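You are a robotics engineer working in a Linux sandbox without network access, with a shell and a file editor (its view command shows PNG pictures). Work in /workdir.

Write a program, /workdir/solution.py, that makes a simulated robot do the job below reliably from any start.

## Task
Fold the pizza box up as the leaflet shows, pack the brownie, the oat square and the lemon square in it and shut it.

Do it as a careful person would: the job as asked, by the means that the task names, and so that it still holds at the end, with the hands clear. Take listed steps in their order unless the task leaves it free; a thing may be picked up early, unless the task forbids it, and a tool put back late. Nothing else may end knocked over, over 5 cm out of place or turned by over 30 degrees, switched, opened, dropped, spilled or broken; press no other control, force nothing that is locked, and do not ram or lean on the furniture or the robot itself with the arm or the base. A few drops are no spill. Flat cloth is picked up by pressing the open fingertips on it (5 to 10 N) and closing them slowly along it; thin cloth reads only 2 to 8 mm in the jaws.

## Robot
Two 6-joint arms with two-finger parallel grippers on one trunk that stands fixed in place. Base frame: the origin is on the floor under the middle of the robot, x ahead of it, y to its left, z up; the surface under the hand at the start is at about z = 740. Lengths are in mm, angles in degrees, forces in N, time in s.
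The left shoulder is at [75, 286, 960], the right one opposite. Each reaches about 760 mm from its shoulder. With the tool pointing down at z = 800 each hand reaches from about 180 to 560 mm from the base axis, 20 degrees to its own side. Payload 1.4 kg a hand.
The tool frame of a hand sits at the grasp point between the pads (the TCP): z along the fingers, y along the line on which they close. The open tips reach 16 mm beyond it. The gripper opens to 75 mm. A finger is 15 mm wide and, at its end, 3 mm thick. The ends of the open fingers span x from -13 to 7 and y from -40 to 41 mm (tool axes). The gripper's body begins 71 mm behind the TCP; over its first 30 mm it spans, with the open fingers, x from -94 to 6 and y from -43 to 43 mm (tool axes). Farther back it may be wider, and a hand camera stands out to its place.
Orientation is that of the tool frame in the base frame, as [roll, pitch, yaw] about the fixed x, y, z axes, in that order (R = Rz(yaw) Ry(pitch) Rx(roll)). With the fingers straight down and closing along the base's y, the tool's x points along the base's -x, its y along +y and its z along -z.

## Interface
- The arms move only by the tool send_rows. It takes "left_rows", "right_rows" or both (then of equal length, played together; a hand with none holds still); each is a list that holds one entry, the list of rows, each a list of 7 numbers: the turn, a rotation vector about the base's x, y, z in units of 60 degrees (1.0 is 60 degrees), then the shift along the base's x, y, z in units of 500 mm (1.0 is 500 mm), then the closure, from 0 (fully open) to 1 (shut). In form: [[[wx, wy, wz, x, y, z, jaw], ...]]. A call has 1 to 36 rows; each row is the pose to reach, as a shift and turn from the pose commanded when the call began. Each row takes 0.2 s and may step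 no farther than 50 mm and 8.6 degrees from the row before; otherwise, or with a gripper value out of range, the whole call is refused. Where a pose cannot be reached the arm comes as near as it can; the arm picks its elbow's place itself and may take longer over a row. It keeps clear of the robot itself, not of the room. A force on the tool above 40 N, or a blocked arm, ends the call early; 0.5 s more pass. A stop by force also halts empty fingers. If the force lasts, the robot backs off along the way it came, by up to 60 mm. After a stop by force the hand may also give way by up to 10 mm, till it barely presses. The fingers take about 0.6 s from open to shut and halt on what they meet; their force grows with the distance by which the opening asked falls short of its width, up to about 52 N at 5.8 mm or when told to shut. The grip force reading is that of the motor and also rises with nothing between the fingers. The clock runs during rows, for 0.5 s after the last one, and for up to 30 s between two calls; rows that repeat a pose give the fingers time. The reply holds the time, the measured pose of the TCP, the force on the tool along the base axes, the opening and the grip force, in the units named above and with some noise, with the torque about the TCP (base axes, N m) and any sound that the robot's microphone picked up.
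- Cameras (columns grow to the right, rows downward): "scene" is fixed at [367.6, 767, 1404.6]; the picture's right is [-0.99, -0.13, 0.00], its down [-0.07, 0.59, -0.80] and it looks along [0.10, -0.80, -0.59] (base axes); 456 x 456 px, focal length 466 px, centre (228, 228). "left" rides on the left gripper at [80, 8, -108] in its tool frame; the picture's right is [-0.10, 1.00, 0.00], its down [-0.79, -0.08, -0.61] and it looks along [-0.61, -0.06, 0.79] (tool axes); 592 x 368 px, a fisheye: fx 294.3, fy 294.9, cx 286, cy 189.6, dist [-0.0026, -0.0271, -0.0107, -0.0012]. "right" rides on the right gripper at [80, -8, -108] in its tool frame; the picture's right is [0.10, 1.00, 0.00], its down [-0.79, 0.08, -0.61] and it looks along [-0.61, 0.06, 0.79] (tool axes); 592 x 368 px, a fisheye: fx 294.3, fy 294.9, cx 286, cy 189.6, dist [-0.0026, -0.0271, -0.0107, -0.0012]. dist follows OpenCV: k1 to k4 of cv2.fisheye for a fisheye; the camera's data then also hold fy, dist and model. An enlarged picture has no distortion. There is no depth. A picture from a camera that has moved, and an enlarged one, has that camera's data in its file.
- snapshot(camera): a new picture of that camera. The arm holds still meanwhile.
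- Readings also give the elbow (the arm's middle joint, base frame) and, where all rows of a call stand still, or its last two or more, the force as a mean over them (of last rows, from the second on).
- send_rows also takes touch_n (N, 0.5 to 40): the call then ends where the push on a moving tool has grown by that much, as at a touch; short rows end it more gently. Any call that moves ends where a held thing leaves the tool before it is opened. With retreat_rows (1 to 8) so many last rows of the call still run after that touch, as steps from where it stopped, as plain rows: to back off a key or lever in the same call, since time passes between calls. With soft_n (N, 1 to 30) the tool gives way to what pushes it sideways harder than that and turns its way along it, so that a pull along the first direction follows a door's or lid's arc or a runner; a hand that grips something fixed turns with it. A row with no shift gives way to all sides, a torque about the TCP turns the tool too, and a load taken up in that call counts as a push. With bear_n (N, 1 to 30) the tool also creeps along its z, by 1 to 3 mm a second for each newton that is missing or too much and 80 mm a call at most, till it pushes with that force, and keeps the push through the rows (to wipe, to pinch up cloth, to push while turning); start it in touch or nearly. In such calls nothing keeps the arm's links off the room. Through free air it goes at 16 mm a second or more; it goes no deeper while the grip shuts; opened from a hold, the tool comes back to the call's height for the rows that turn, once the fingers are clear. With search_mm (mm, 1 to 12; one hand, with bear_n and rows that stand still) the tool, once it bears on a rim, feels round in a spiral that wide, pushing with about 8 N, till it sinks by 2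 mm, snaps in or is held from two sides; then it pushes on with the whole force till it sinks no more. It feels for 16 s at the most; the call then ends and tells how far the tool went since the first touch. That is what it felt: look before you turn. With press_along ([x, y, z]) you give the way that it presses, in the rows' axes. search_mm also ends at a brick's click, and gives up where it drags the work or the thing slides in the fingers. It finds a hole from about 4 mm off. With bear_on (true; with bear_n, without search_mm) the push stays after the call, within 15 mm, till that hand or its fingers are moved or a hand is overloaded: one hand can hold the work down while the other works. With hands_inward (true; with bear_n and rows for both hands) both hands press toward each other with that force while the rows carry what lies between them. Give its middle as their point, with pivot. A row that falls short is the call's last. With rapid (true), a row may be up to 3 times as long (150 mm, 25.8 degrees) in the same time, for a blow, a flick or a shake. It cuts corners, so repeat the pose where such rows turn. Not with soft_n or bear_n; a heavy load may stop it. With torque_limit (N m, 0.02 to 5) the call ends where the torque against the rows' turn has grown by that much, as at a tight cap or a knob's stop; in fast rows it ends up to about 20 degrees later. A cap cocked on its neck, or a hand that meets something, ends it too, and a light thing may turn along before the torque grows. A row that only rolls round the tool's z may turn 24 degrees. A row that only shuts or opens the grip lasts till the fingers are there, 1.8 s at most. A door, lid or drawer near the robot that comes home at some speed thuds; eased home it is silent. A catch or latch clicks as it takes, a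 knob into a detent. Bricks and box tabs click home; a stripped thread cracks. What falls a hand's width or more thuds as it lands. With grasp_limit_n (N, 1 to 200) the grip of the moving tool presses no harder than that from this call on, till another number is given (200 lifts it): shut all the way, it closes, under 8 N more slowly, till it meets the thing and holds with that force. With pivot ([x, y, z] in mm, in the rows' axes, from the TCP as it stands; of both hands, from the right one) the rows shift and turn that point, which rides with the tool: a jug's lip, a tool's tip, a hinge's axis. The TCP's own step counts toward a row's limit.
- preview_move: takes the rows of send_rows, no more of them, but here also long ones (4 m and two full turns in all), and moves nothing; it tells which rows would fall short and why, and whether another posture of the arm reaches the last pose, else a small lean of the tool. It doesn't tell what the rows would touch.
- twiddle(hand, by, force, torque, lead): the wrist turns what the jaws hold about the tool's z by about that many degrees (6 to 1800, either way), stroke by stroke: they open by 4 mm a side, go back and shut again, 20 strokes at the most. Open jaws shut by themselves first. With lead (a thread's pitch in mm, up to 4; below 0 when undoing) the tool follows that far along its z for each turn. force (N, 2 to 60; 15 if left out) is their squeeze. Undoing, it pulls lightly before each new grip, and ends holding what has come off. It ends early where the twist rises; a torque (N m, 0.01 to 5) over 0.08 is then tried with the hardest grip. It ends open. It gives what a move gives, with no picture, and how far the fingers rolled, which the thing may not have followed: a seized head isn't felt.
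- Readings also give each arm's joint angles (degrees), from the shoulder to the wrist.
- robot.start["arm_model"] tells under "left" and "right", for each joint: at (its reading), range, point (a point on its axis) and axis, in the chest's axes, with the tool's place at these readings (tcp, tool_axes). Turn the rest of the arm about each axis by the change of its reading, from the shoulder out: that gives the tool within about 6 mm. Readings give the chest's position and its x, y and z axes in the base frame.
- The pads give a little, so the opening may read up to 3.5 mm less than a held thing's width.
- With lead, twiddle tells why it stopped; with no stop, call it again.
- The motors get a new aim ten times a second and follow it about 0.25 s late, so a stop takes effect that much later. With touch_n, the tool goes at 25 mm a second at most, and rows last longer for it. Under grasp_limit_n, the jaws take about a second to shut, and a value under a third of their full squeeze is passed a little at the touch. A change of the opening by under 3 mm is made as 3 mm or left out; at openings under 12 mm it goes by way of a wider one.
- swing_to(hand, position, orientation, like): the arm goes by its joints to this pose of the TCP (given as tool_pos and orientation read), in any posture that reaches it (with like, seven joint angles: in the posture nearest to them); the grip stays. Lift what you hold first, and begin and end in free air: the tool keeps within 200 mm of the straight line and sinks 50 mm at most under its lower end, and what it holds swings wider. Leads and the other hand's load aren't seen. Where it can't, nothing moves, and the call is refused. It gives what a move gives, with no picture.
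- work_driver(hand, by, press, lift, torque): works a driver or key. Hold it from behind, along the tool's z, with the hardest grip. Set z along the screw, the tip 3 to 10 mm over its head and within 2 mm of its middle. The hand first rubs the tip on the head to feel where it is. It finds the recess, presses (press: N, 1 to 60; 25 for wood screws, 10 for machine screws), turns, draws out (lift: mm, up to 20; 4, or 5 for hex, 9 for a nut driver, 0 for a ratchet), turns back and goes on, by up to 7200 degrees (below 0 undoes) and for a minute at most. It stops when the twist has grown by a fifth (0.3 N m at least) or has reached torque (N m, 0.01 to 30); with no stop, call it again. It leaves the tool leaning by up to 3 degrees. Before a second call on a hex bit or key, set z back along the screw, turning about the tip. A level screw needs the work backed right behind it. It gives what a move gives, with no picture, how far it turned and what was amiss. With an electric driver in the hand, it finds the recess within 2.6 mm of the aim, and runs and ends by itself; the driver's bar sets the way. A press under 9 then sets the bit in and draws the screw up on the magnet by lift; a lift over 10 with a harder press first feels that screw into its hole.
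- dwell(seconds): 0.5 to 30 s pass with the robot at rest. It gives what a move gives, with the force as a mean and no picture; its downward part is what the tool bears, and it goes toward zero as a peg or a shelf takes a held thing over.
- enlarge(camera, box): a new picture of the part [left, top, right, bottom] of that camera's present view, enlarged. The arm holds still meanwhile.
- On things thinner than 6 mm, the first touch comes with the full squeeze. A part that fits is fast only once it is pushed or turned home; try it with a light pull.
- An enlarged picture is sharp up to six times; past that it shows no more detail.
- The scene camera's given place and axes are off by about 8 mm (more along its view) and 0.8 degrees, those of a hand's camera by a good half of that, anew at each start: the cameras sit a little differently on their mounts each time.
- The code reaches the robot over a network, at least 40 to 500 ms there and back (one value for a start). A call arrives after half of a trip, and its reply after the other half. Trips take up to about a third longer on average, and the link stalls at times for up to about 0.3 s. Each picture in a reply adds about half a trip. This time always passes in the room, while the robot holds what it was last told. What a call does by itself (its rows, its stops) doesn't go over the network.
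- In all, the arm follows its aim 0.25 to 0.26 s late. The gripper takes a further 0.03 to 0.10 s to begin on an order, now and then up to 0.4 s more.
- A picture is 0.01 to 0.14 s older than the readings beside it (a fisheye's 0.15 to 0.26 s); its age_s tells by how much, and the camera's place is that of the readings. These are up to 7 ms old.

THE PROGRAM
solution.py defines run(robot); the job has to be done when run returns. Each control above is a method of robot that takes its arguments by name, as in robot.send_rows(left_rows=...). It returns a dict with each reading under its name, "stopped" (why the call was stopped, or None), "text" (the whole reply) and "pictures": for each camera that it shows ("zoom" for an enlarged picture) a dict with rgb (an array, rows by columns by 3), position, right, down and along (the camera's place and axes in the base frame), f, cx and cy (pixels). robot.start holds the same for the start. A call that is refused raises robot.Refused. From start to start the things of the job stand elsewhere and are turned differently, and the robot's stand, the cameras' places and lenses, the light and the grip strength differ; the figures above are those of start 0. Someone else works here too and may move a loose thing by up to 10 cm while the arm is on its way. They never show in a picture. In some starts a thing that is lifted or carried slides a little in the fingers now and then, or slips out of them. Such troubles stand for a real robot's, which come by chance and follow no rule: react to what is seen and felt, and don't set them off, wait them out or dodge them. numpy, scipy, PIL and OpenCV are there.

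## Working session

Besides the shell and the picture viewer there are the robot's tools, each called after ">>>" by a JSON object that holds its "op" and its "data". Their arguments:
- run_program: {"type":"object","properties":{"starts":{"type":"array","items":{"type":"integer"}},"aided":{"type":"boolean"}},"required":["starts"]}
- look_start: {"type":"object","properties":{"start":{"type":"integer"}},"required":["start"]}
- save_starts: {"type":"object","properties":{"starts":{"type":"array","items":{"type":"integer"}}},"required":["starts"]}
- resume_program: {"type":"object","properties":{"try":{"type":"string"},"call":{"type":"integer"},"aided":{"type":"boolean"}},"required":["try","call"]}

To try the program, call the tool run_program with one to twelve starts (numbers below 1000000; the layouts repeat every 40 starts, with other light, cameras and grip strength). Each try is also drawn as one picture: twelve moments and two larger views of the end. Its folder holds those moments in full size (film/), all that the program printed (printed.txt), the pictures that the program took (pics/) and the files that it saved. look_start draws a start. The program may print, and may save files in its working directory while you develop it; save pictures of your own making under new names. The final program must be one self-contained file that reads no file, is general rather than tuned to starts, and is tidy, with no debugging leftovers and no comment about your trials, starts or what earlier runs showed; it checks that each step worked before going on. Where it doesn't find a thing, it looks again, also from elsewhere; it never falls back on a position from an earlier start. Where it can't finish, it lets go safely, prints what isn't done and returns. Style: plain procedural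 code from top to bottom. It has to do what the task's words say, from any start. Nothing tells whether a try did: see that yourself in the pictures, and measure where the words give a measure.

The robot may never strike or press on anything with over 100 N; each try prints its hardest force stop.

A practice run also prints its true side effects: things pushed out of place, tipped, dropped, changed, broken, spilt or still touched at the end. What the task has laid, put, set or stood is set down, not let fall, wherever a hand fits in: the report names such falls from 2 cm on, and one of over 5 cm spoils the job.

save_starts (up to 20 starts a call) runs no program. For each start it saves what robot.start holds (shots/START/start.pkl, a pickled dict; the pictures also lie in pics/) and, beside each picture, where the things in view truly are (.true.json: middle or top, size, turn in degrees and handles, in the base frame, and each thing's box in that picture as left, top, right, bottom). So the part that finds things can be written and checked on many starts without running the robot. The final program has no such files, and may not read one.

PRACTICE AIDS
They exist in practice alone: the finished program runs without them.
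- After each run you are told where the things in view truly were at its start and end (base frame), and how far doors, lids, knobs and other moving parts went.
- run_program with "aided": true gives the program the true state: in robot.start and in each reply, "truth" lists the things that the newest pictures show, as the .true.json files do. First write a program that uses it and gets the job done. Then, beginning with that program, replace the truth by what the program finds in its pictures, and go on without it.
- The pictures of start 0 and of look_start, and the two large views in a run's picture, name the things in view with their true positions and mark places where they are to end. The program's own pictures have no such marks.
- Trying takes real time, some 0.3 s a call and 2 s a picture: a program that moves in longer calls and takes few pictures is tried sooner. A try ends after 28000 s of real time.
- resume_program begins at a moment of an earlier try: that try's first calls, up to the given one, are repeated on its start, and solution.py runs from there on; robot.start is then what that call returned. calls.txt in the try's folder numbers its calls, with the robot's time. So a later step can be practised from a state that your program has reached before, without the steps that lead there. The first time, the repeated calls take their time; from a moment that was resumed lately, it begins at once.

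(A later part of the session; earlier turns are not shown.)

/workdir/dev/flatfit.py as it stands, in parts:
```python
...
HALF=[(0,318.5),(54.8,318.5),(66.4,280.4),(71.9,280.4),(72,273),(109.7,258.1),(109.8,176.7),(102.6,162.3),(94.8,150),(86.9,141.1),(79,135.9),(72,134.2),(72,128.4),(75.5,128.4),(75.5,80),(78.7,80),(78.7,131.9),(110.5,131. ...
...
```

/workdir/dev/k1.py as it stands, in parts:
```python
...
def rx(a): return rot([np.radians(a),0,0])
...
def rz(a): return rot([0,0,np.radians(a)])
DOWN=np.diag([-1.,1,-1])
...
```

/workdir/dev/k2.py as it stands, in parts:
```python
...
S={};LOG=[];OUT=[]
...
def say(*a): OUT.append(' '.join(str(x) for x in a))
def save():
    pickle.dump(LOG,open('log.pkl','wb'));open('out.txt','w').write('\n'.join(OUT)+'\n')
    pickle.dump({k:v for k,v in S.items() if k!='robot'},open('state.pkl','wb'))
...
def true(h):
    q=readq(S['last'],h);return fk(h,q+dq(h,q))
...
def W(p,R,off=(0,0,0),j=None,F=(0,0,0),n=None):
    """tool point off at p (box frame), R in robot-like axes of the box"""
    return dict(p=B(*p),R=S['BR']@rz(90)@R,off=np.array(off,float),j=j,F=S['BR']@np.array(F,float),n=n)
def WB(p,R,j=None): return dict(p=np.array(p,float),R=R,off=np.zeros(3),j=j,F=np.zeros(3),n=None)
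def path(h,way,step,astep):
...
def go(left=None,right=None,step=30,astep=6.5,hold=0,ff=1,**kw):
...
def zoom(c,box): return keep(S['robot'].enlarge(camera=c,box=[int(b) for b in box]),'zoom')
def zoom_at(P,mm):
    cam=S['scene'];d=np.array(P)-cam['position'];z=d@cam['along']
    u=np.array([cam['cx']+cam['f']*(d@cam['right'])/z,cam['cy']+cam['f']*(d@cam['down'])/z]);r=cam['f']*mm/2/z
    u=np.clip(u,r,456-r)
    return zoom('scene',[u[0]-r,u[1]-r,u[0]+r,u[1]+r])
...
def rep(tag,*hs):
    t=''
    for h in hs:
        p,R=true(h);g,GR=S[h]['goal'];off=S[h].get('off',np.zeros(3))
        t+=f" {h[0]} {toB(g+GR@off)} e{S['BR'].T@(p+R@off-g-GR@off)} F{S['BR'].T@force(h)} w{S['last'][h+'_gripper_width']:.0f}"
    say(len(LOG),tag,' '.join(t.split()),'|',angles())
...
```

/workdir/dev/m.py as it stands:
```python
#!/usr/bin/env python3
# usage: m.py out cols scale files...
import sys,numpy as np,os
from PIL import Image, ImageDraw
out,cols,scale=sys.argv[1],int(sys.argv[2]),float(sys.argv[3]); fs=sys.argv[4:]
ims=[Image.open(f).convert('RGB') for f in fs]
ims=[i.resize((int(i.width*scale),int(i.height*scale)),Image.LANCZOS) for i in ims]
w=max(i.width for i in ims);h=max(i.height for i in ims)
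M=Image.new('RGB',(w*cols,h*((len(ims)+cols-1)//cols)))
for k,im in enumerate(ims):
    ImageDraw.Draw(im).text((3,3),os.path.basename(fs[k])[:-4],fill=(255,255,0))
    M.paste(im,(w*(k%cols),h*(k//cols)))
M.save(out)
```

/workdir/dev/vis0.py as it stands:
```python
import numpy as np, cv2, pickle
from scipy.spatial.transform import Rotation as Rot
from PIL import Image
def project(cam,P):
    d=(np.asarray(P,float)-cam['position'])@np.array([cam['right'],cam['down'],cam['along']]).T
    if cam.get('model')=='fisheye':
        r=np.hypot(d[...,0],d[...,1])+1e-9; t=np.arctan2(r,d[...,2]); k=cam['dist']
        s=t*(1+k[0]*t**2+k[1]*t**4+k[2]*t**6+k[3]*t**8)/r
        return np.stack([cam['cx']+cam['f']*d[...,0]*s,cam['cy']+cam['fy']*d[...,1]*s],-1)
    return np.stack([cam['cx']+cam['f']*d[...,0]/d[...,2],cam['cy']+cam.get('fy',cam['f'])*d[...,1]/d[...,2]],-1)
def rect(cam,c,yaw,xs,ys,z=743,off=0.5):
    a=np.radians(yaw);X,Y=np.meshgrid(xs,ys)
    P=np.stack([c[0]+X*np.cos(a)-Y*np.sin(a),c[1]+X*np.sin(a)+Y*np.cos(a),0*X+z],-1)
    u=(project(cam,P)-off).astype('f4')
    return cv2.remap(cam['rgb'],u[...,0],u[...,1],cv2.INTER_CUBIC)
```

View /workdir/tmp/a.png

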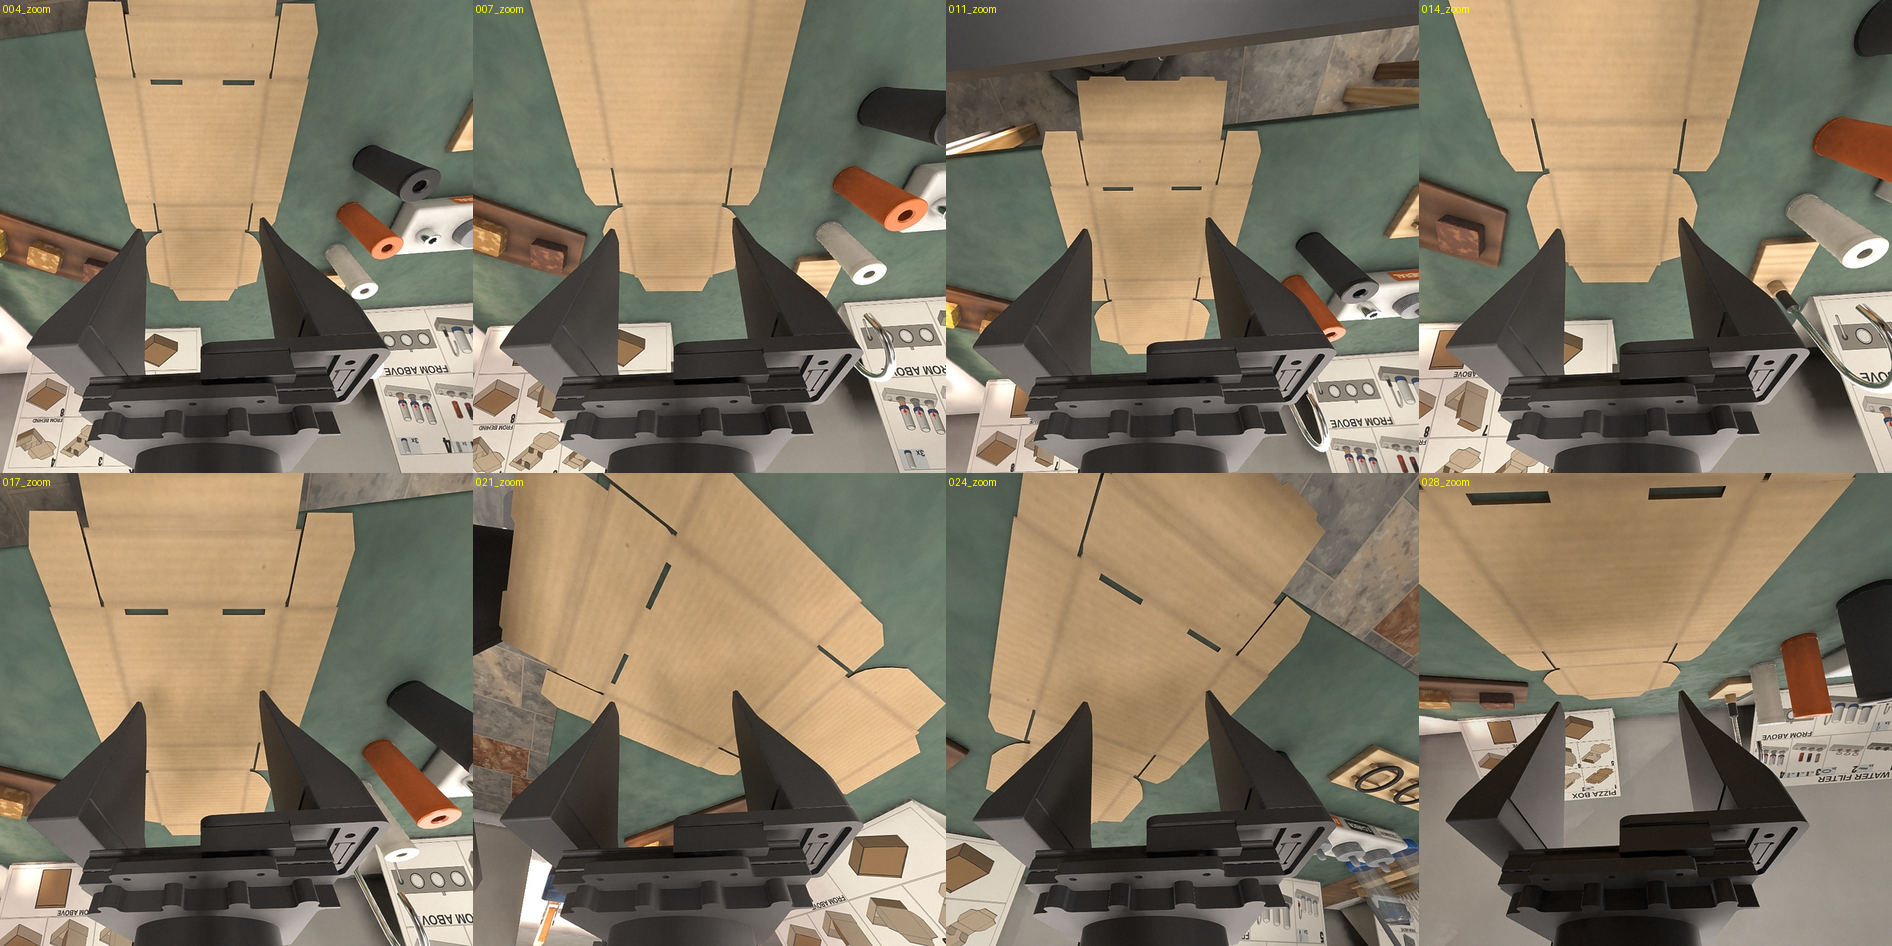

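View /workdir/tmp/b.png

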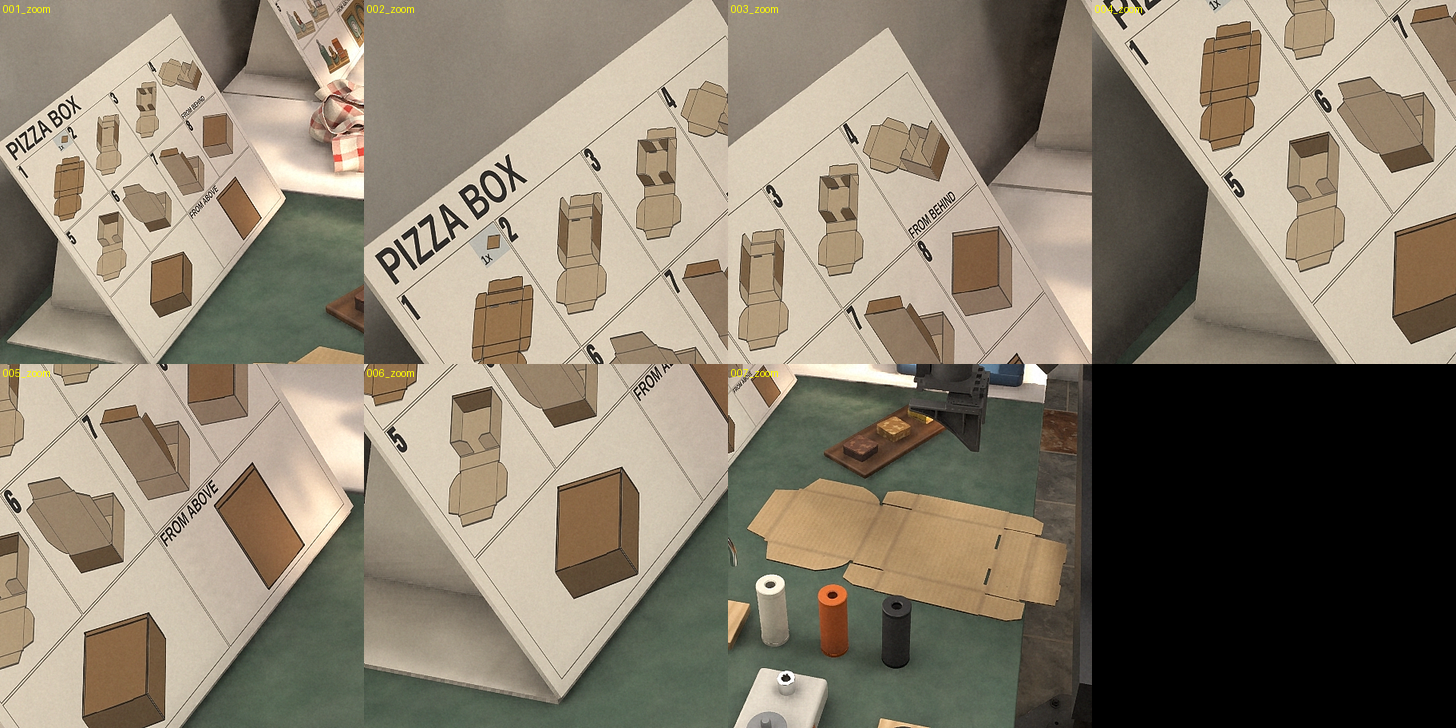

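```bash
cd /workdir; ls runs/005_start1/pics/*.png | xargs -n1 basename | tr '\n' ' '; dev/m.py tmp/a.png 5 0.6 $(ls runs/005_start1/pics/*zoom.png | head -20)
```

```text
000_left.png 000_right.png 000_scene.png 002_zoom.png 003_zoom.png 004_zoom.png 005_zoom.png 006_zoom.png 007_zoom.png 008_zoom.png 009_zoom.png 010_zoom.png 011_zoom.png 014_zoom.png 015_zoom.png 017_zoom.png 018_zoom.png 
```

View /workdir/tmp/a.png

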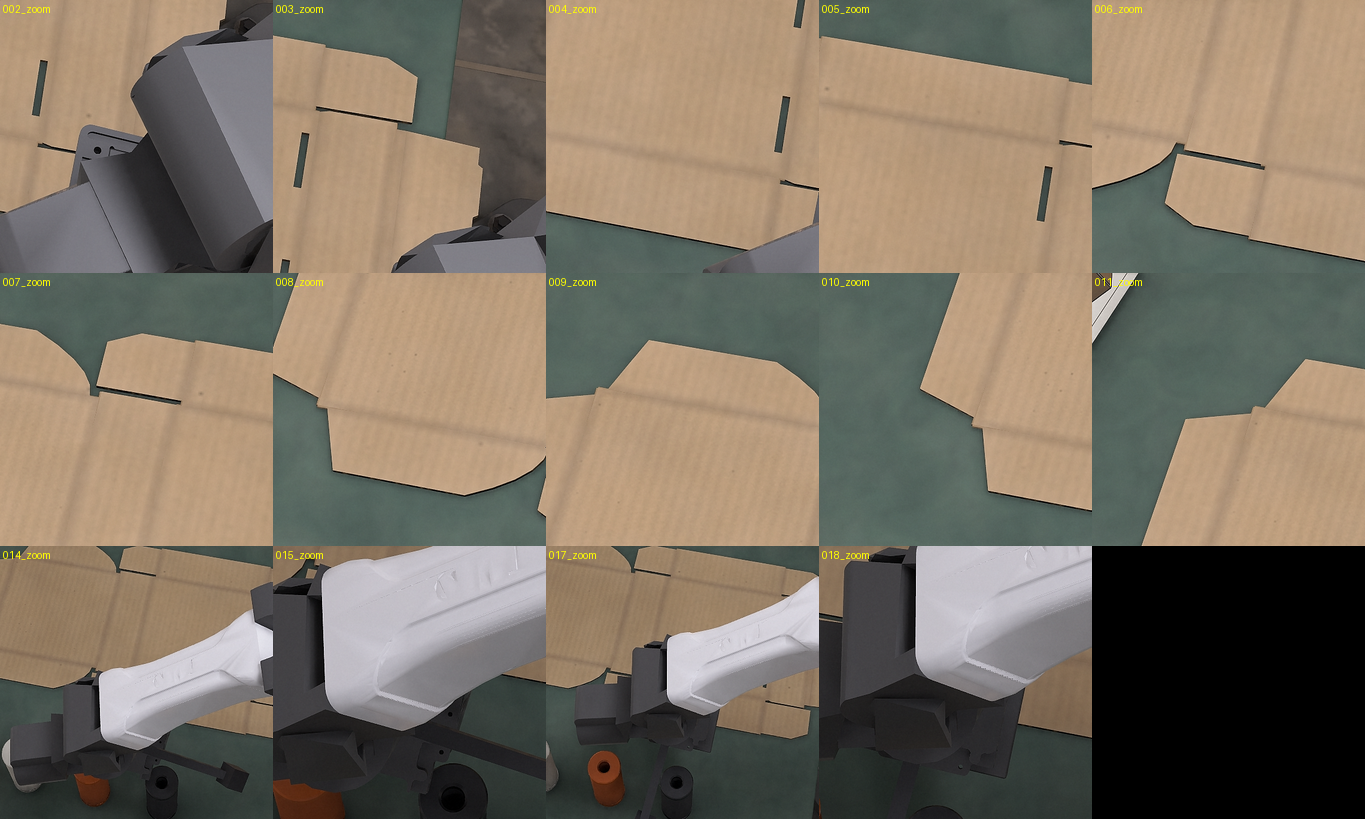

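```bash
cd /workdir; cat dev/k1.py dev/k2.py > solution.py; cat >> solution.py <<'E'
def main():
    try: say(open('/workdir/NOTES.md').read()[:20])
    except Exception as e: say('no read',e)
    cam=S['scene'];P=np.array([380,260,1000.]);d=np.array(cam['position'])-P;d/=np.linalg.norm(d)
    z=np.array([0,0,-1.]);z-=d*(d@z);z/=np.linalg.norm(z)
    R0=np.array([np.cross(d,z),d,z]).T
    if R0[0,0]>0: R0=R0@rz(180)
    for a,j in((0,0),(-90,0),(-90,1),(-45,0),(90,0),(90,1)):
        R=R0@rz(a)
        go(left=WB(P,R,j),hold=3);p,R=true('left')
        zoom_at(p+R@[-20,0,-60],230)
        S['RR']=S.get('RR',[])+[(p,R)]
E
```

```text
(no output)
```

>>> {"op": "run_program", "data": {"starts": [0], "aided": true}}

```text
start 0: the program ran to its end; ended at 20 s after 12 calls; force stops 0; side effects: none; picture: runs/014_start0/film.png
truly, at the start (base frame, mm): pizza box middle [409.0, 74.0, 741.0], turned -52.0 degrees; brownie middle [450.0, -248.0, 761.0], turned -69.0 degrees; pizza box inside top [411.0, 75.0, 743.0], turned -52.0 degrees; oat square middle [536.0, -222.0, 761.0], turned -79.0 degrees; lemon square middle [622.0, -196.0, 761.0], turned -70.0 degrees; pizza box left front ear middle [263.0, 87.0, 741.0], turned to -0.0 degrees (shut 90.0, open 0.0); pizza box front wall middle [326.0, 9.0, 741.0], turned to -0.0 degrees (shut 90.0, open 0.0); pizza box wall top middle [305.0, -7.0, 741.0], turned to -0.0 degrees (shut 90.0, open 0.0); pizza box inner wall middle [284.0, -24.0, 741.0], turned to -0.0 degrees (shut 90.0, open 0.0); pizza box left side middle [348.0, 153.0, 741.0], turned to -0.0 degrees (shut 90.0, open 0.0); pizza box right front ear middle [386.0, -71.0, 741.0], turned to -0.0 degrees (shut 90.0, open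 0.0); pizza box left back ear middle [430.0, 217.0, 741.0], turned to 0.0 degrees (shut 90.0, open 0.0); pizza box right side middle [471.0, -5.0, 741.0], turned to -0.0 degrees (shut 90.0, open 0.0); pizza box back wall middle [492.0, 138.0, 741.0], turned to -0.0 degrees (shut 90.0, open 0.0); serving board middle [536.0, -222.0, 746.0], turned -73.0 degrees; carbon cartridge middle [439.0, 345.0, 790.0], turned -90.0 degrees
truly, at the end (base frame, mm): pizza box middle [409.0, 74.0, 741.0], turned -52.0 degrees; brownie middle [450.0, -248.0, 761.0], turned -69.0 degrees; pizza box inside top [411.0, 75.0, 743.0], turned -52.0 degrees; oat square middle [536.0, -222.0, 761.0], turned -79.0 degrees; lemon square middle [622.0, -196.0, 761.0], turned -70.0 degrees; carbon cartridge middle [439.0, 345.0, 790.0], turned -90.0 degrees; mineral cartridge middle [524.0, 345.0, 790.0], turned -90.0 degrees; pizza box left back ear middle [430.0, 217.0, 741.0], turned to 0.0 degrees (shut 90.0, open 0.0); pizza box left lid wing middle [518.0, 273.0, 741.0], turned to 0.0 degrees (shut 90.0, open 0.0); pizza box left side middle [348.0, 153.0, 741.0], turned to -0.0 degrees (shut 90.0, open 0.0); pizza box back wall middle [492.0, 138.0, 741.0], turned to -0.0 degrees (shut 90.0, open 0.0); sediment cartridge middle [609.0, 345.0, 790.0], turned -90.0 degrees; pizza box lid middle [571.0, 200.0, 741.0], turned to 0.0 degrees (shut 90.0, open 0.0); pizza box right front ear middle [386.0, -71.0, 741.0], turned to -0.0 degrees (shut 90.0, open 0.0); pizza box left front ear middle [263.0, 87.0, 741.0], turned to -0.0 degrees (shut 90.0, open 0.0); seal ring middle [399.0, 493.0, 762.0], turned -90.0 degrees
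truly, parts that move: pizza box left front ear turns from 90 (shut) to 0 (open) degrees: -0 at the start, -0 to -0 on the way, -0 at the end; pizza box front wall turns from 90 (shut) to 0 (open) degrees: -0 at the start, -0 to -0 on the way, -0 at the end; pizza box wall top turns from 90 (shut) to 0 (open) degrees: -0 at the start, -0 to -0 on the way, -0 at the end; pizza box inner wall turns from 90 (shut) to 0 (open) degrees: -0 at the start, -0 to -0 on the way, -0 at the end; pizza box left side turns from 90 (shut) to 0 (open) degrees: -0 at the start, -0 to -0 on the way, -0 at the end; pizza box right front ear turns from 90 (shut) to 0 (open) degrees: -0 at the start, -0 to -0 on the way, -0 at the end; pizza box left back ear turns from 90 (shut) to 0 (open) degrees: 0 at the start, 0 to 0 on the way, 0 at the end; pizza box right side turns from 90 (shut) to 0 (open) degrees: -0 at the start, -0 to -0 on the way, -0 at the end
```

```bash
cd /workdir; cat runs/014_start0/out.txt; cat > tmp/t2.py <<'E'
import sys; sys.path.insert(0,'/workdir/dev')
from vis0 import *
L=pickle.load(open('runs/014_start0/log.pkl','rb'));S=pickle.load(open('runs/014_start0/state.pkl','rb'))
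Z=[r['pictures']['zoom'] for t,r,_ in L if t=='zoom']
ims=[]
for c,(p,R),ax in zip(Z,S['RR'],(0,1,1,0,1,1)):
    a=np.arange(-120,110,.4);z=np.arange(-170,40,.4);A,Zz=np.meshgrid(a,z)
    P=p+A[...,None]*R[:,ax]+Zz[...,None]*R[:,2]
    u=(project(c,P)-.5).astype('f4');im=cv2.remap(c['rgb'],u[...,0],u[...,1],cv2.INTER_CUBIC)
    im=(255*(im/255.)**.55).astype('u1').copy()
    for v in range(-120,110,20): cv2.line(im,(int((v+120)/.4),0),(int((v+120)/.4),600),(255,0,0) if v==0 else (0,160,255),1)
    for v in range(-160,40,20): cv2.line(im,(0,int((v+170)/.4)),(600,int((v+170)/.4)),(255,0,0) if v==0 else (0,160,255),1)
    ims.append(im)
Image.fromarray(np.vstack([np.hstack(ims[:3]),np.hstack(ims[3:])])).save('tmp/a.png')
E
python3 tmp/t2.py
```

```text
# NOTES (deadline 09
UNREACHABLE left [323.1 166.6 991.9] 14.1 [ 31.6  22.5  77.1  88.  106.5  33.2]
UNREACHABLE left [337.3 189.9 993.9] 27.1 [ 29.   25.   74.2  88.  111.   31.7]
UNREACHABLE left [351.5 213.3 996. ] 38.4 [ 26.4  27.6  71.3  88.  115.6  30.3]
UNREACHABLE left [365.8 236.6 998. ] 48.2 [ 23.8  30.4  68.2  88.  120.3  29.1]
UNREACHABLE left [ 380.  260. 1000.] 56.7 [ 21.3  33.4  64.9  88.  125.1  28.1]
UNREACHABLE left [ 380.  260. 1000.] 57.6 [ 20.8  32.9  65.   88.  125.3  33.9]
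UNREACHABLE left [ 380.  260. 1000.] 58.1 [ 20.3  32.2  65.2  88.  125.4  39.8]
UNREACHABLE left [ 380.  260. 1000.] 58.3 [ 19.8  31.5  65.7  88.  125.5  45.7]
UNREACHABLE left [ 380.  260. 1000.] 58.1 [ 19.5  30.6  66.3  88.  125.6  51.7]
UNREACHABLE left [ 380.  260. 1000.] 57.7 [ 19.1  29.7  67.1  88.  125.7  57.7]
UNREACHABLE left [ 380.  260. 1000.] 56.9 [ 18.8  28.7  68.1  88.  125.8  63.8]
UNREACHABLE left [ 380.  260. 1000.] 56.0 [ 18.6  27.6  69.2  88.  125.9  69.9]
UNREACHABLE left [ 380.  260. 1000.] 54.9 [ 18.4  26.5  70.4  88.  125.9  76.1]
UNREACHABLE left [ 380.  260. 1000.] 53.7 [ 18.3  25.3  71.8  88.  126.   82.4]
UNREACHABLE left [ 380.  260. 1000.] 52.3 [ 18.2  24.1  73.1  88.  126.   88.8]
UNREACHABLE left [ 380.  260. 1000.] 51.0 [ 18.2  22.9  74.6  88.  126.   95.3]
UNREACHABLE left [ 380.  260. 1000.] 49.7 [ 18.3  21.8  76.1  88.  125.9 101.8]
UNREACHABLE left [ 380.  260. 1000.] 48.3 [ 18.5  20.6  77.6  88.  125.9 108.4]
UNREACHABLE left [ 380.  260. 1000.] 47.0 [ 18.8  19.6  79.   88.  125.8 115.2]
UNREACHABLE left [ 380.  260. 1000.] 47.0 [ 18.8  19.6  79.   88.  125.8 115.2]
UNREACHABLE left [ 380.  260. 1000.] 48.3 [ 18.5  20.6  77.6  88.  125.9 108.4]
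UNREACHABLE left [ 380.  260. 1000.] 49.7 [ 18.3  21.8  76.1  88.  125.9 101.8]
UNREACHABLE left [ 380.  260. 1000.] 51.0 [ 18.2  22.9  74.6  88.  126.   95.3]
UNREACHABLE left [ 380.  260. 1000.] 52.3 [ 18.2  24.1  73.1  88.  126.   88.8]
UNREACHABLE left [ 380.  260. 1000.] 53.7 [ 18.3  25.3  71.8  88.  126.   82.4]
UNREACHABLE left [ 380.  260. 1000.] 54.9 [ 18.4  26.5  70.4  88.  125.9  76.1]
UNREACHABLE left [ 380.  260. 1000.] 56.0 [ 18.6  27.6  69.2  88.  125.9  69.9]
UNREACHABLE left [ 380.  260. 1000.] 56.9 [ 18.8  28.7  68.1  88.  125.8  63.8]
UNREACHABLE left [ 380.  260. 1000.] 57.7 [ 19.1  29.7  67.1  88.  125.7  57.7]
UNREACHABLE left [ 380.  260. 1000.] 58.1 [ 19.5  30.6  66.3  88.  125.6  51.7]
UNREACHABLE left [ 380.  260. 1000.] 58.3 [ 19.8  31.5  65.7  88.  125.5  45.7]
UNREACHABLE left [ 380.  260. 1000.] 58.1 [ 20.3  32.2  65.2  88.  125.4  39.8]
UNREACHABLE left [ 380.  260. 1000.] 57.6 [ 20.8  32.9  65.   88.  125.3  33.9]
UNREACHABLE left [ 380.  260. 1000.] 56.7 [ 21.3  33.4  64.9  88.  125.1  28.1]
UNREACHABLE left [ 380.  260. 1000.] 55.4 [ 21.8  33.8  65.1  88.  125.   22.3]
UNREACHABLE left [ 380.  260. 1000.] 53.8 [ 22.3  34.   65.5  88.  124.8  16.5]
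UNREACHABLE left [ 380.  260. 1000.] 51.9 [ 22.9  34.1  66.   88.  124.6  10.7]
UNREACHABLE left [ 380.  260. 1000.] 49.8 [ 23.5  34.1  66.8  88.  124.4   5. ]
UNREACHABLE left [ 380.  260. 1000.] 47.5 [ 24.1  34.   67.7  88.  124.3  -0.8]
UNREACHABLE left [ 380.  260. 1000.] 45.0 [ 24.7  33.8  68.7  88.  124.1  -6.5]
UNREACHABLE left [ 380.  260. 1000.] 42.5 [ 25.3  33.4  69.9  88.  123.9 -12.3]
UNREACHABLE left [ 380.  260. 1000.] 40.0 [ 25.9  33.   71.2  88.  123.7 -18.1]
UNREACHABLE left [ 380.  260. 1000.] 37.5 [ 26.4  32.4  72.5  88.  123.5 -23.8]
UNREACHABLE left [ 380.  260. 1000.] 35.1 [ 27.   31.8  74.   88.  123.3 -29.7]
UNREACHABLE left [ 380.  260. 1000.] 32.9 [ 27.5  31.   75.4  88.  123.1 -35.5]
UNREACHABLE left [ 380.  260. 1000.] 30.8 [ 28.   30.2  76.9  88.  122.9 -41.4]
UNREACHABLE left [ 380.  260. 1000.] 28.9 [ 28.4  29.4  78.4  88.  122.8 -47.3]
UNREACHABLE left [ 380.  260. 1000.] 27.2 [ 28.8  28.4  79.9  88.  122.6 -53.3]
UNREACHABLE left [ 380.  260. 1000.] 27.2 [ 28.8  28.4  79.9  88.  122.6 -53.3]
```

View /workdir/tmp/a.png

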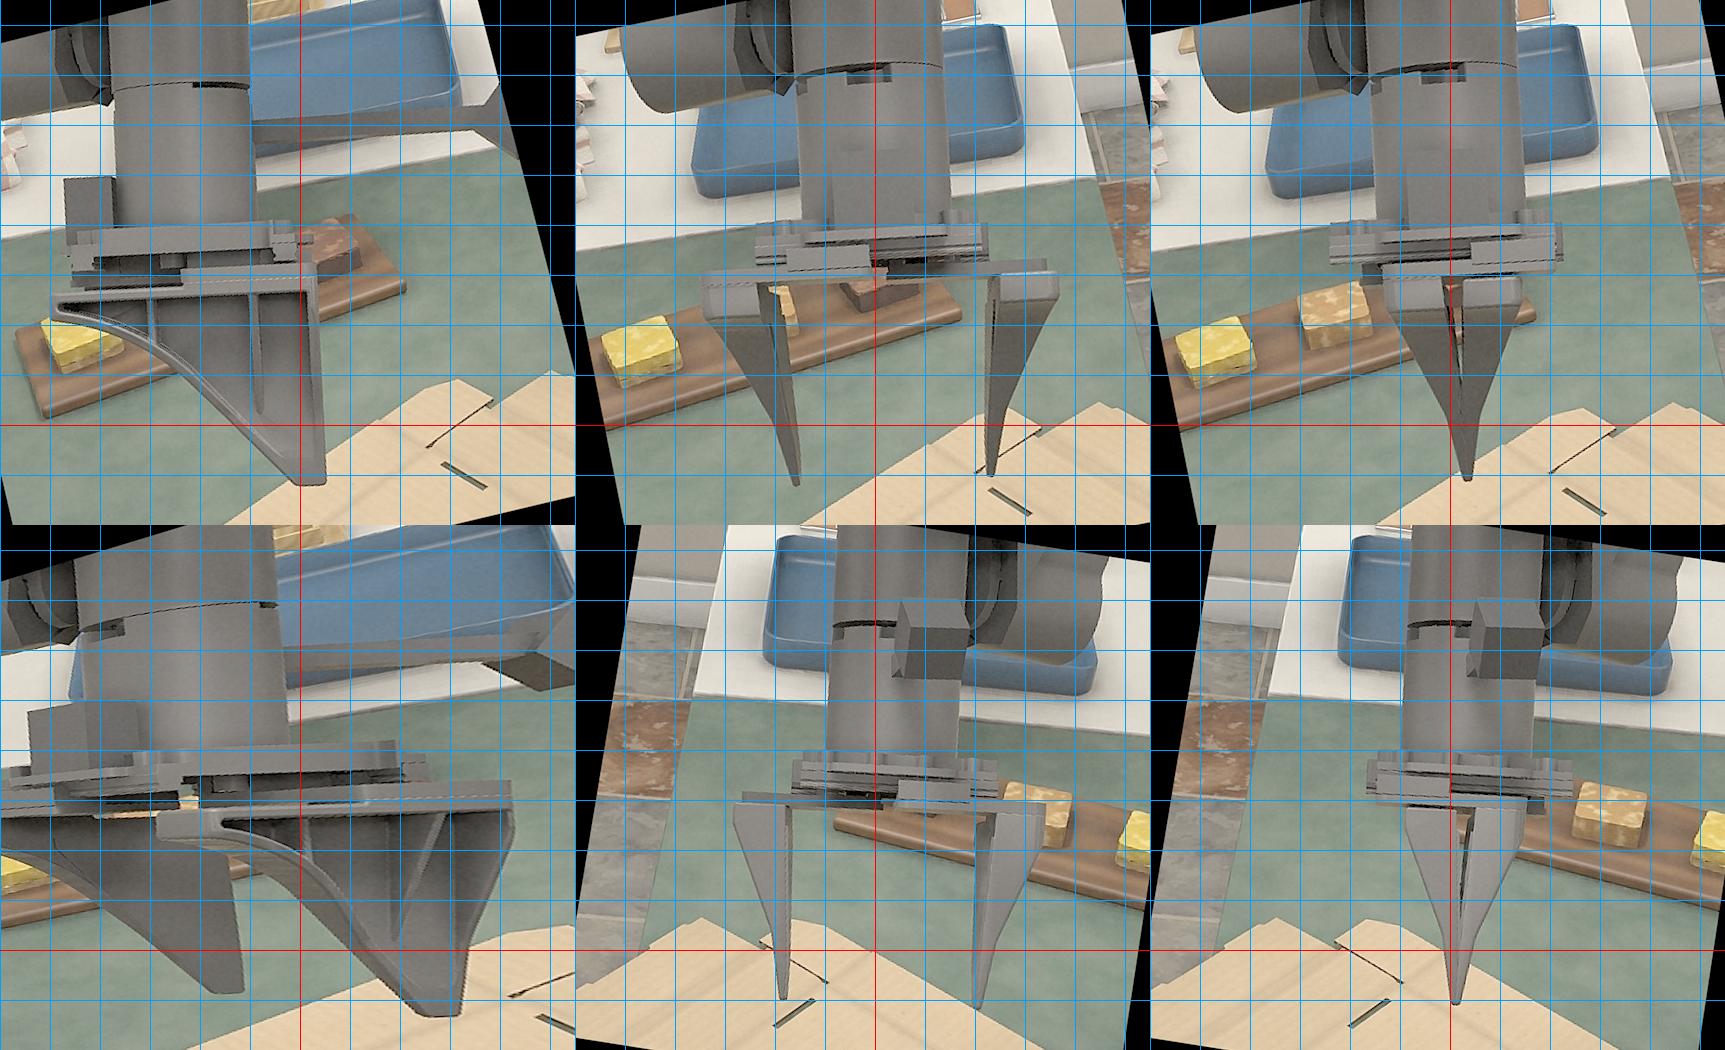

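```bash
cd /workdir
cat > tmp/lay.py <<'E'
import sys,json,glob; sys.path.insert(0,'/workdir/dev')
from flatfit import *
LAY={}
for s in range(40):
    T={}
    for f in glob.glob(f'/workdir/shots/{s}/pics/*.true.json'):
        d=json.load(open(f))
        for t in (d if isinstance(d,list) else d.get('things',d)): T[t['name']]=t
    LAY[s]=T
pickle.dump(LAY,open('/workdir/tmp/lay.pkl','wb'))
k=.24;Wd,Hd=250,190
M=np.full((Hd*5,Wd*8,3),255,'u1')
for s,T in LAY.items():
    im=np.full((Hd,Wd,3),245,'u1')
    f=lambda p:np.round(np.stack([(500-np.array(p)[...,1])*k,(790-np.array(p)[...,0])*k],-1)).astype('i4')
    b=T['pizza box'];R=rz(b['yaw'])[:2,:2]
    P=np.array(HALF+[(-x,y) for x,y in HALF[::-1]])@R.T+b['centre'][:2]
    cv2.fillPoly(im,[f(P)],(210,170,110))
    cv2.polylines(im,[f(np.array([(-76,-81),(76,-81),(76,81),(-76,81)])@R.T+b['centre'][:2])],True,(0,0,0))
    for n,t in T.items():
        if n.startswith('pizza') or 'centre' not in t or 'size' not in t: continue
        a,c=t['size'][0]/2,t['size'][1]/2
        cv2.polylines(im,[f(np.array([(-a,-c),(a,-c),(a,c),(-a,c)])@rz(t.get('yaw',0))[:2,:2].T+t['centre'][:2])],True,(200,0,0) if 'cartr' in n else (0,0,200))
    for y in(300,-300): cv2.circle(im,tuple(int(v) for v in f([60,y])),int(490*k),(0,160,0))
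    c=[t['centre'][0] for n,t in T.items() if n=='carbon cartridge']
    if c: cv2.line(im,tuple(int(v) for v in f([c[0]-164,600])),tuple(int(v) for v in f([c[0]-164,-600])),(120,120,120))
    cv2.putText(im,str(s),(3,14),0,.5,(0,0,0));cv2.rectangle(im,(0,0),(Wd-1,Hd-1),(0,0,0))
    M[s//8*Hd:s//8*Hd+Hd,s%8*Wd:s%8*Wd+Wd]=im
Image.fromarray(M).save('/workdir/tmp/a.png')
E
python3 tmp/lay.py
```

```text
(no output)
```

View /workdir/tmp/a.png

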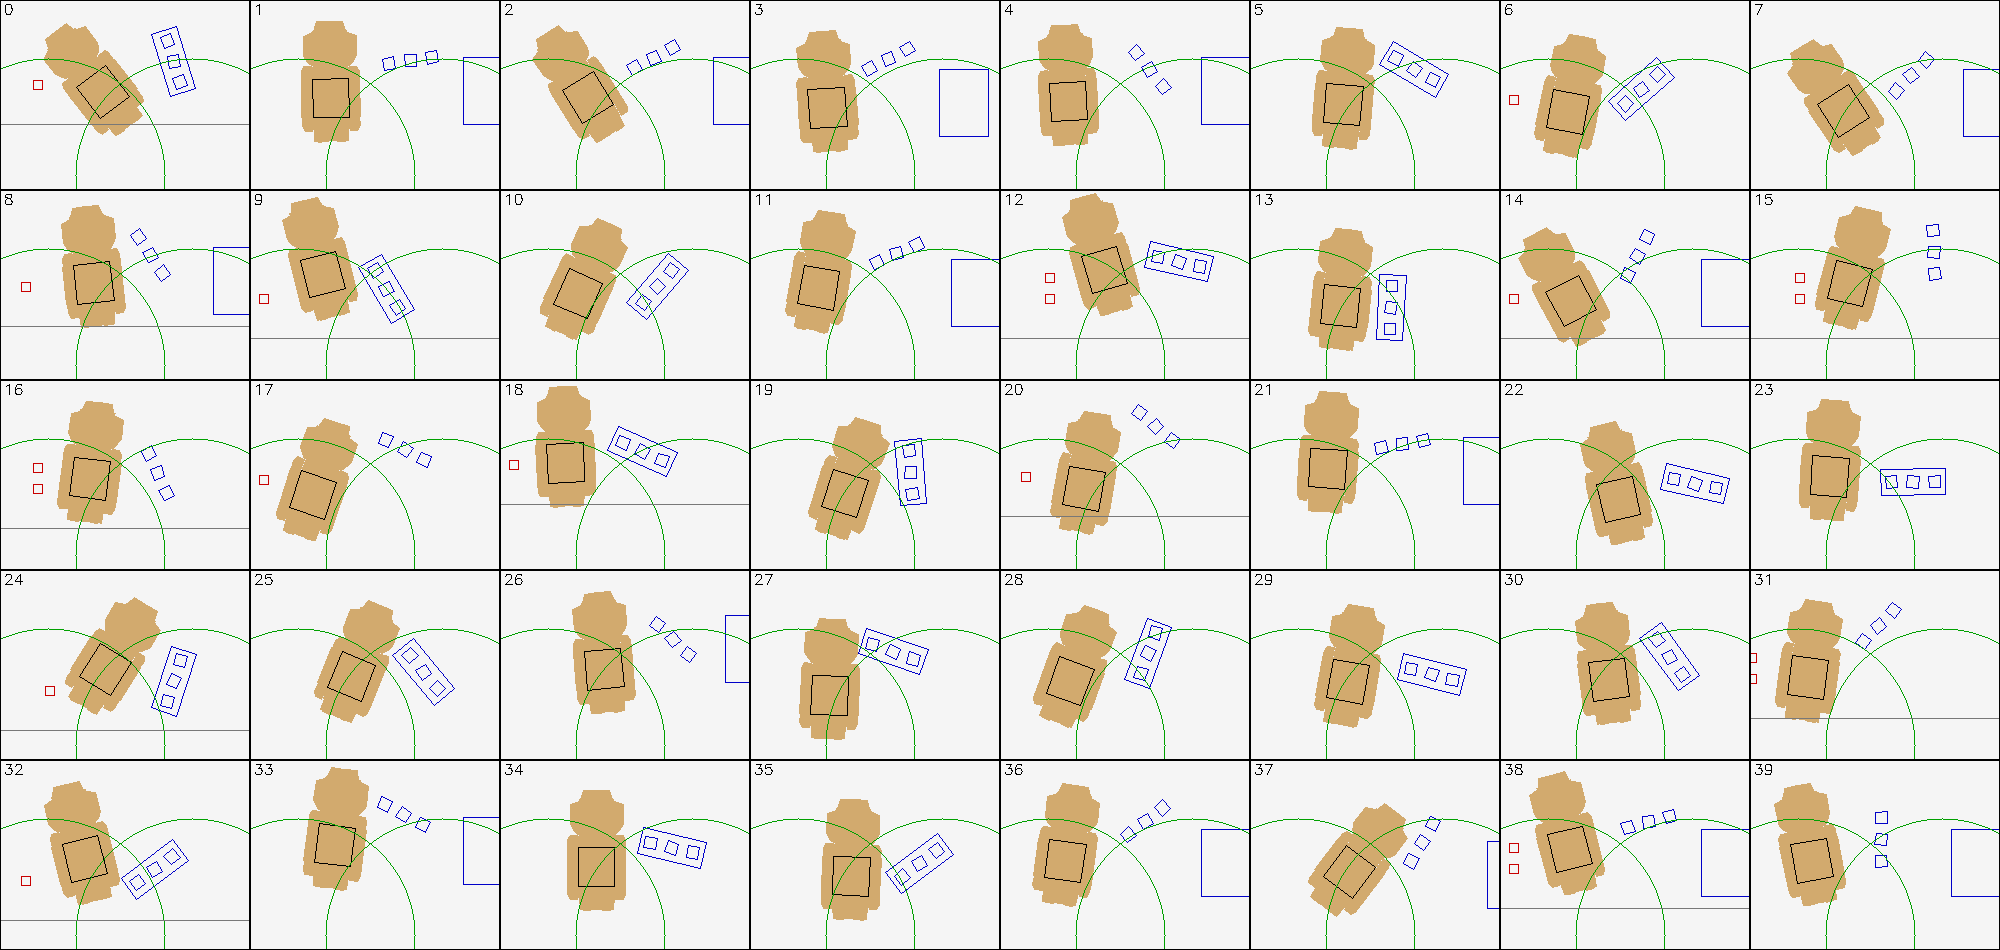

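```bash
cd /workdir; cat dev/k1.py dev/k2.py > solution.py; cat >> solution.py <<'E'
def main():
    go(left=WB([330,200,900],DOWN,0),right=WB([330,-300,950],DOWN,0))
    w=57;P=16;N=9
    j=1-w/75;F=lambda w:np.array([0,-w/2-1,14]);X=-71;Y=0;f=F(w)
    R=rx(-4.5)@DOWN
    go(left=[W((X,Y,60),R,f,j),W((X,Y,10),R,f,j)]);rep('above','left')
    go(left=[W((X,Y,3),R,f,j,n=2),W((X,Y,3),R,f,j,(0,0,-P))]);rep('press','left')
    for k in range(5):
        go(left=W((X,Y,3),R,F(w-10),1,(0,0,-P)),hold=5,grasp_limit_n=N);rep('squeeze','left')
        w=S['last']['left_gripper_width'];f=F(w)
        top=45 if w>12 else 30
        go(left=W((X,Y,3),rx(top/2)@DOWN,f,1,(0,0,-P)));rep('tilt','left')
        go(left=W((X,Y,3),rx(top)@DOWN,f,1,(0,0,-P)));rep('tilt','left')
        if w<12: break
        w=57 if k<2 else 50;f=F(w)
        go(left=W((X,Y,3),rx(top)@DOWN,f,1-w/75,(0,0,-P)),hold=2);rep('open','left')
        go(left=W((X,Y,3),R,f,None,(0,0,-P)));rep('back','left')
        zoom('left',[180,70,420,250])
    go(left=W((X,Y,3),DOWN,F(20),1-20/75,(0,0,-P)));rep('open','left')
    go(left=W((X,Y,70),DOWN,F(20)));rep('off','left')
E
```

```text
(no output)
```

>>> {"op": "run_program", "data": {"starts": [34], "aided": true}}

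```text
start 34: the program ran to its end; ended at 55 s after 35 calls; force stops 0; side effects: none; picture: runs/015_start34/film.png
truly, at the start (base frame, mm): pizza box middle [347.0, 99.0, 741.0], turned -90.0 degrees; brownie middle [446.0, -125.0, 761.0], turned 171.0 degrees; pizza box inside top [348.0, 99.0, 743.0], turned -90.0 degrees; oat square middle [426.0, -213.0, 761.0], turned 161.0 degrees; lemon square middle [407.0, -301.0, 761.0], turned 170.0 degrees; pizza box right front ear middle [239.0, -1.0, 741.0], turned to -0.0 degrees (shut 90.0, open 0.0); pizza box front wall middle [241.0, 99.0, 741.0], turned to -0.0 degrees (shut 90.0, open 0.0); pizza box wall top middle [215.0, 99.0, 741.0], turned to -0.0 degrees (shut 90.0, open 0.0); pizza box right side middle [347.0, -2.0, 741.0], turned to 0.0 degrees (shut 90.0, open 0.0); pizza box inner wall middle [188.0, 99.0, 741.0], turned to -0.0 degrees (shut 90.0, open 0.0); pizza box left front ear middle [239.0, 199.0, 741.0], turned to -0.0 degrees (shut 90.0, open 0.0); pizza box left side middle [347.0, 199.0, 741.0], turned to 0.0 degrees (shut 90.0, open 0.0); pizza box right back ear middle [451.0, -1.0, 741.0], turned to 0.0 degrees (shut 90.0, open 0.0); pizza box back wall middle [452.0, 99.0, 741.0], turned to -0.0 degrees (shut 90.0, open 0.0); serving board middle [426.0, -213.0, 746.0], turned 167.0 degrees; pizza box left back ear middle [451.0, 199.0, 741.0], turned to 0.0 degrees (shut 90.0, open 0.0)
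truly, at the end (base frame, mm): pizza box middle [347.0, 94.0, 742.0], turned -88.0 degrees; brownie middle [446.0, -125.0, 761.0], turned 171.0 degrees; pizza box inside top [349.0, 94.0, 743.0], turned -88.0 degrees; oat square middle [426.0, -213.0, 761.0], turned 161.0 degrees; lemon square middle [407.0, -301.0, 761.0], turned 170.0 degrees; pizza box left side middle [344.0, 183.0, 761.0], turned to 57.4 degrees (shut 90.0, open 0.0); pizza box left back ear middle [449.0, 186.0, 761.0], turned to 0.3 degrees (shut 90.0, open 0.0); pizza box left front ear middle [237.0, 181.0, 761.0], turned to 0.0 degrees (shut 90.0, open 0.0); pizza box back wall middle [452.0, 97.0, 742.0], turned to -0.1 degrees (shut 90.0, open 0.0); pizza box front wall middle [242.0, 91.0, 742.0], turned to 0.1 degrees (shut 90.0, open 0.0); carbon cartridge middle [389.0, 345.0, 790.0], turned -90.0 degrees; pizza box wall top middle [215.0, 91.0, 742.0], turned to -0.1 degrees (shut 90.0, open 0.0); pizza box inner wall middle [188.0, 90.0, 742.0], turned to -0.1 degrees (shut 90.0, open 0.0); pizza box right side middle [349.0, -6.0, 742.0], turned to 0.2 degrees (shut 90.0, open 0.0); mineral cartridge middle [474.0, 345.0, 790.0], turned -90.0 degrees; pizza box left lid wing middle [553.0, 190.0, 742.0], turned to 0.1 degrees (shut 90.0, open 0.0)
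truly, parts that move: pizza box right front ear turns from 90 (shut) to 0 (open) degrees: -0 at the start, -0 to 0.1 on the way, 0.1 at the end; pizza box front wall turns from 90 (shut) to 0 (open) degrees: -0 at the start, -0 to 1 on the way, 0.1 at the end; pizza box wall top turns from 90 (shut) to 0 (open) degrees: -0 at the start, -0.1 to -0 on the way, -0.1 at the end; pizza box right side turns from 90 (shut) to 0 (open) degrees: 0 at the start, 0 to 0.2 on the way, 0.2 at the end; pizza box inner wall turns from 90 (shut) to 0 (open) degrees: -0 at the start, -0.1 to -0 on the way, -0.1 at the end; pizza box left front ear turns from 90 (shut) to 0 (open) degrees: -0 at the start, -0 to 0.1 on the way, 0 at the end; pizza box left side turns from 90 (shut) to 0 (open) degrees: 0 at the start, 0 to 110.3 on the way, 57.4 at the end; pizza box right back ear turns from 90 (shut) to 0 (open) degrees: 0 at the start, 0 to 0.2 on the way, 0.2 at the end
```

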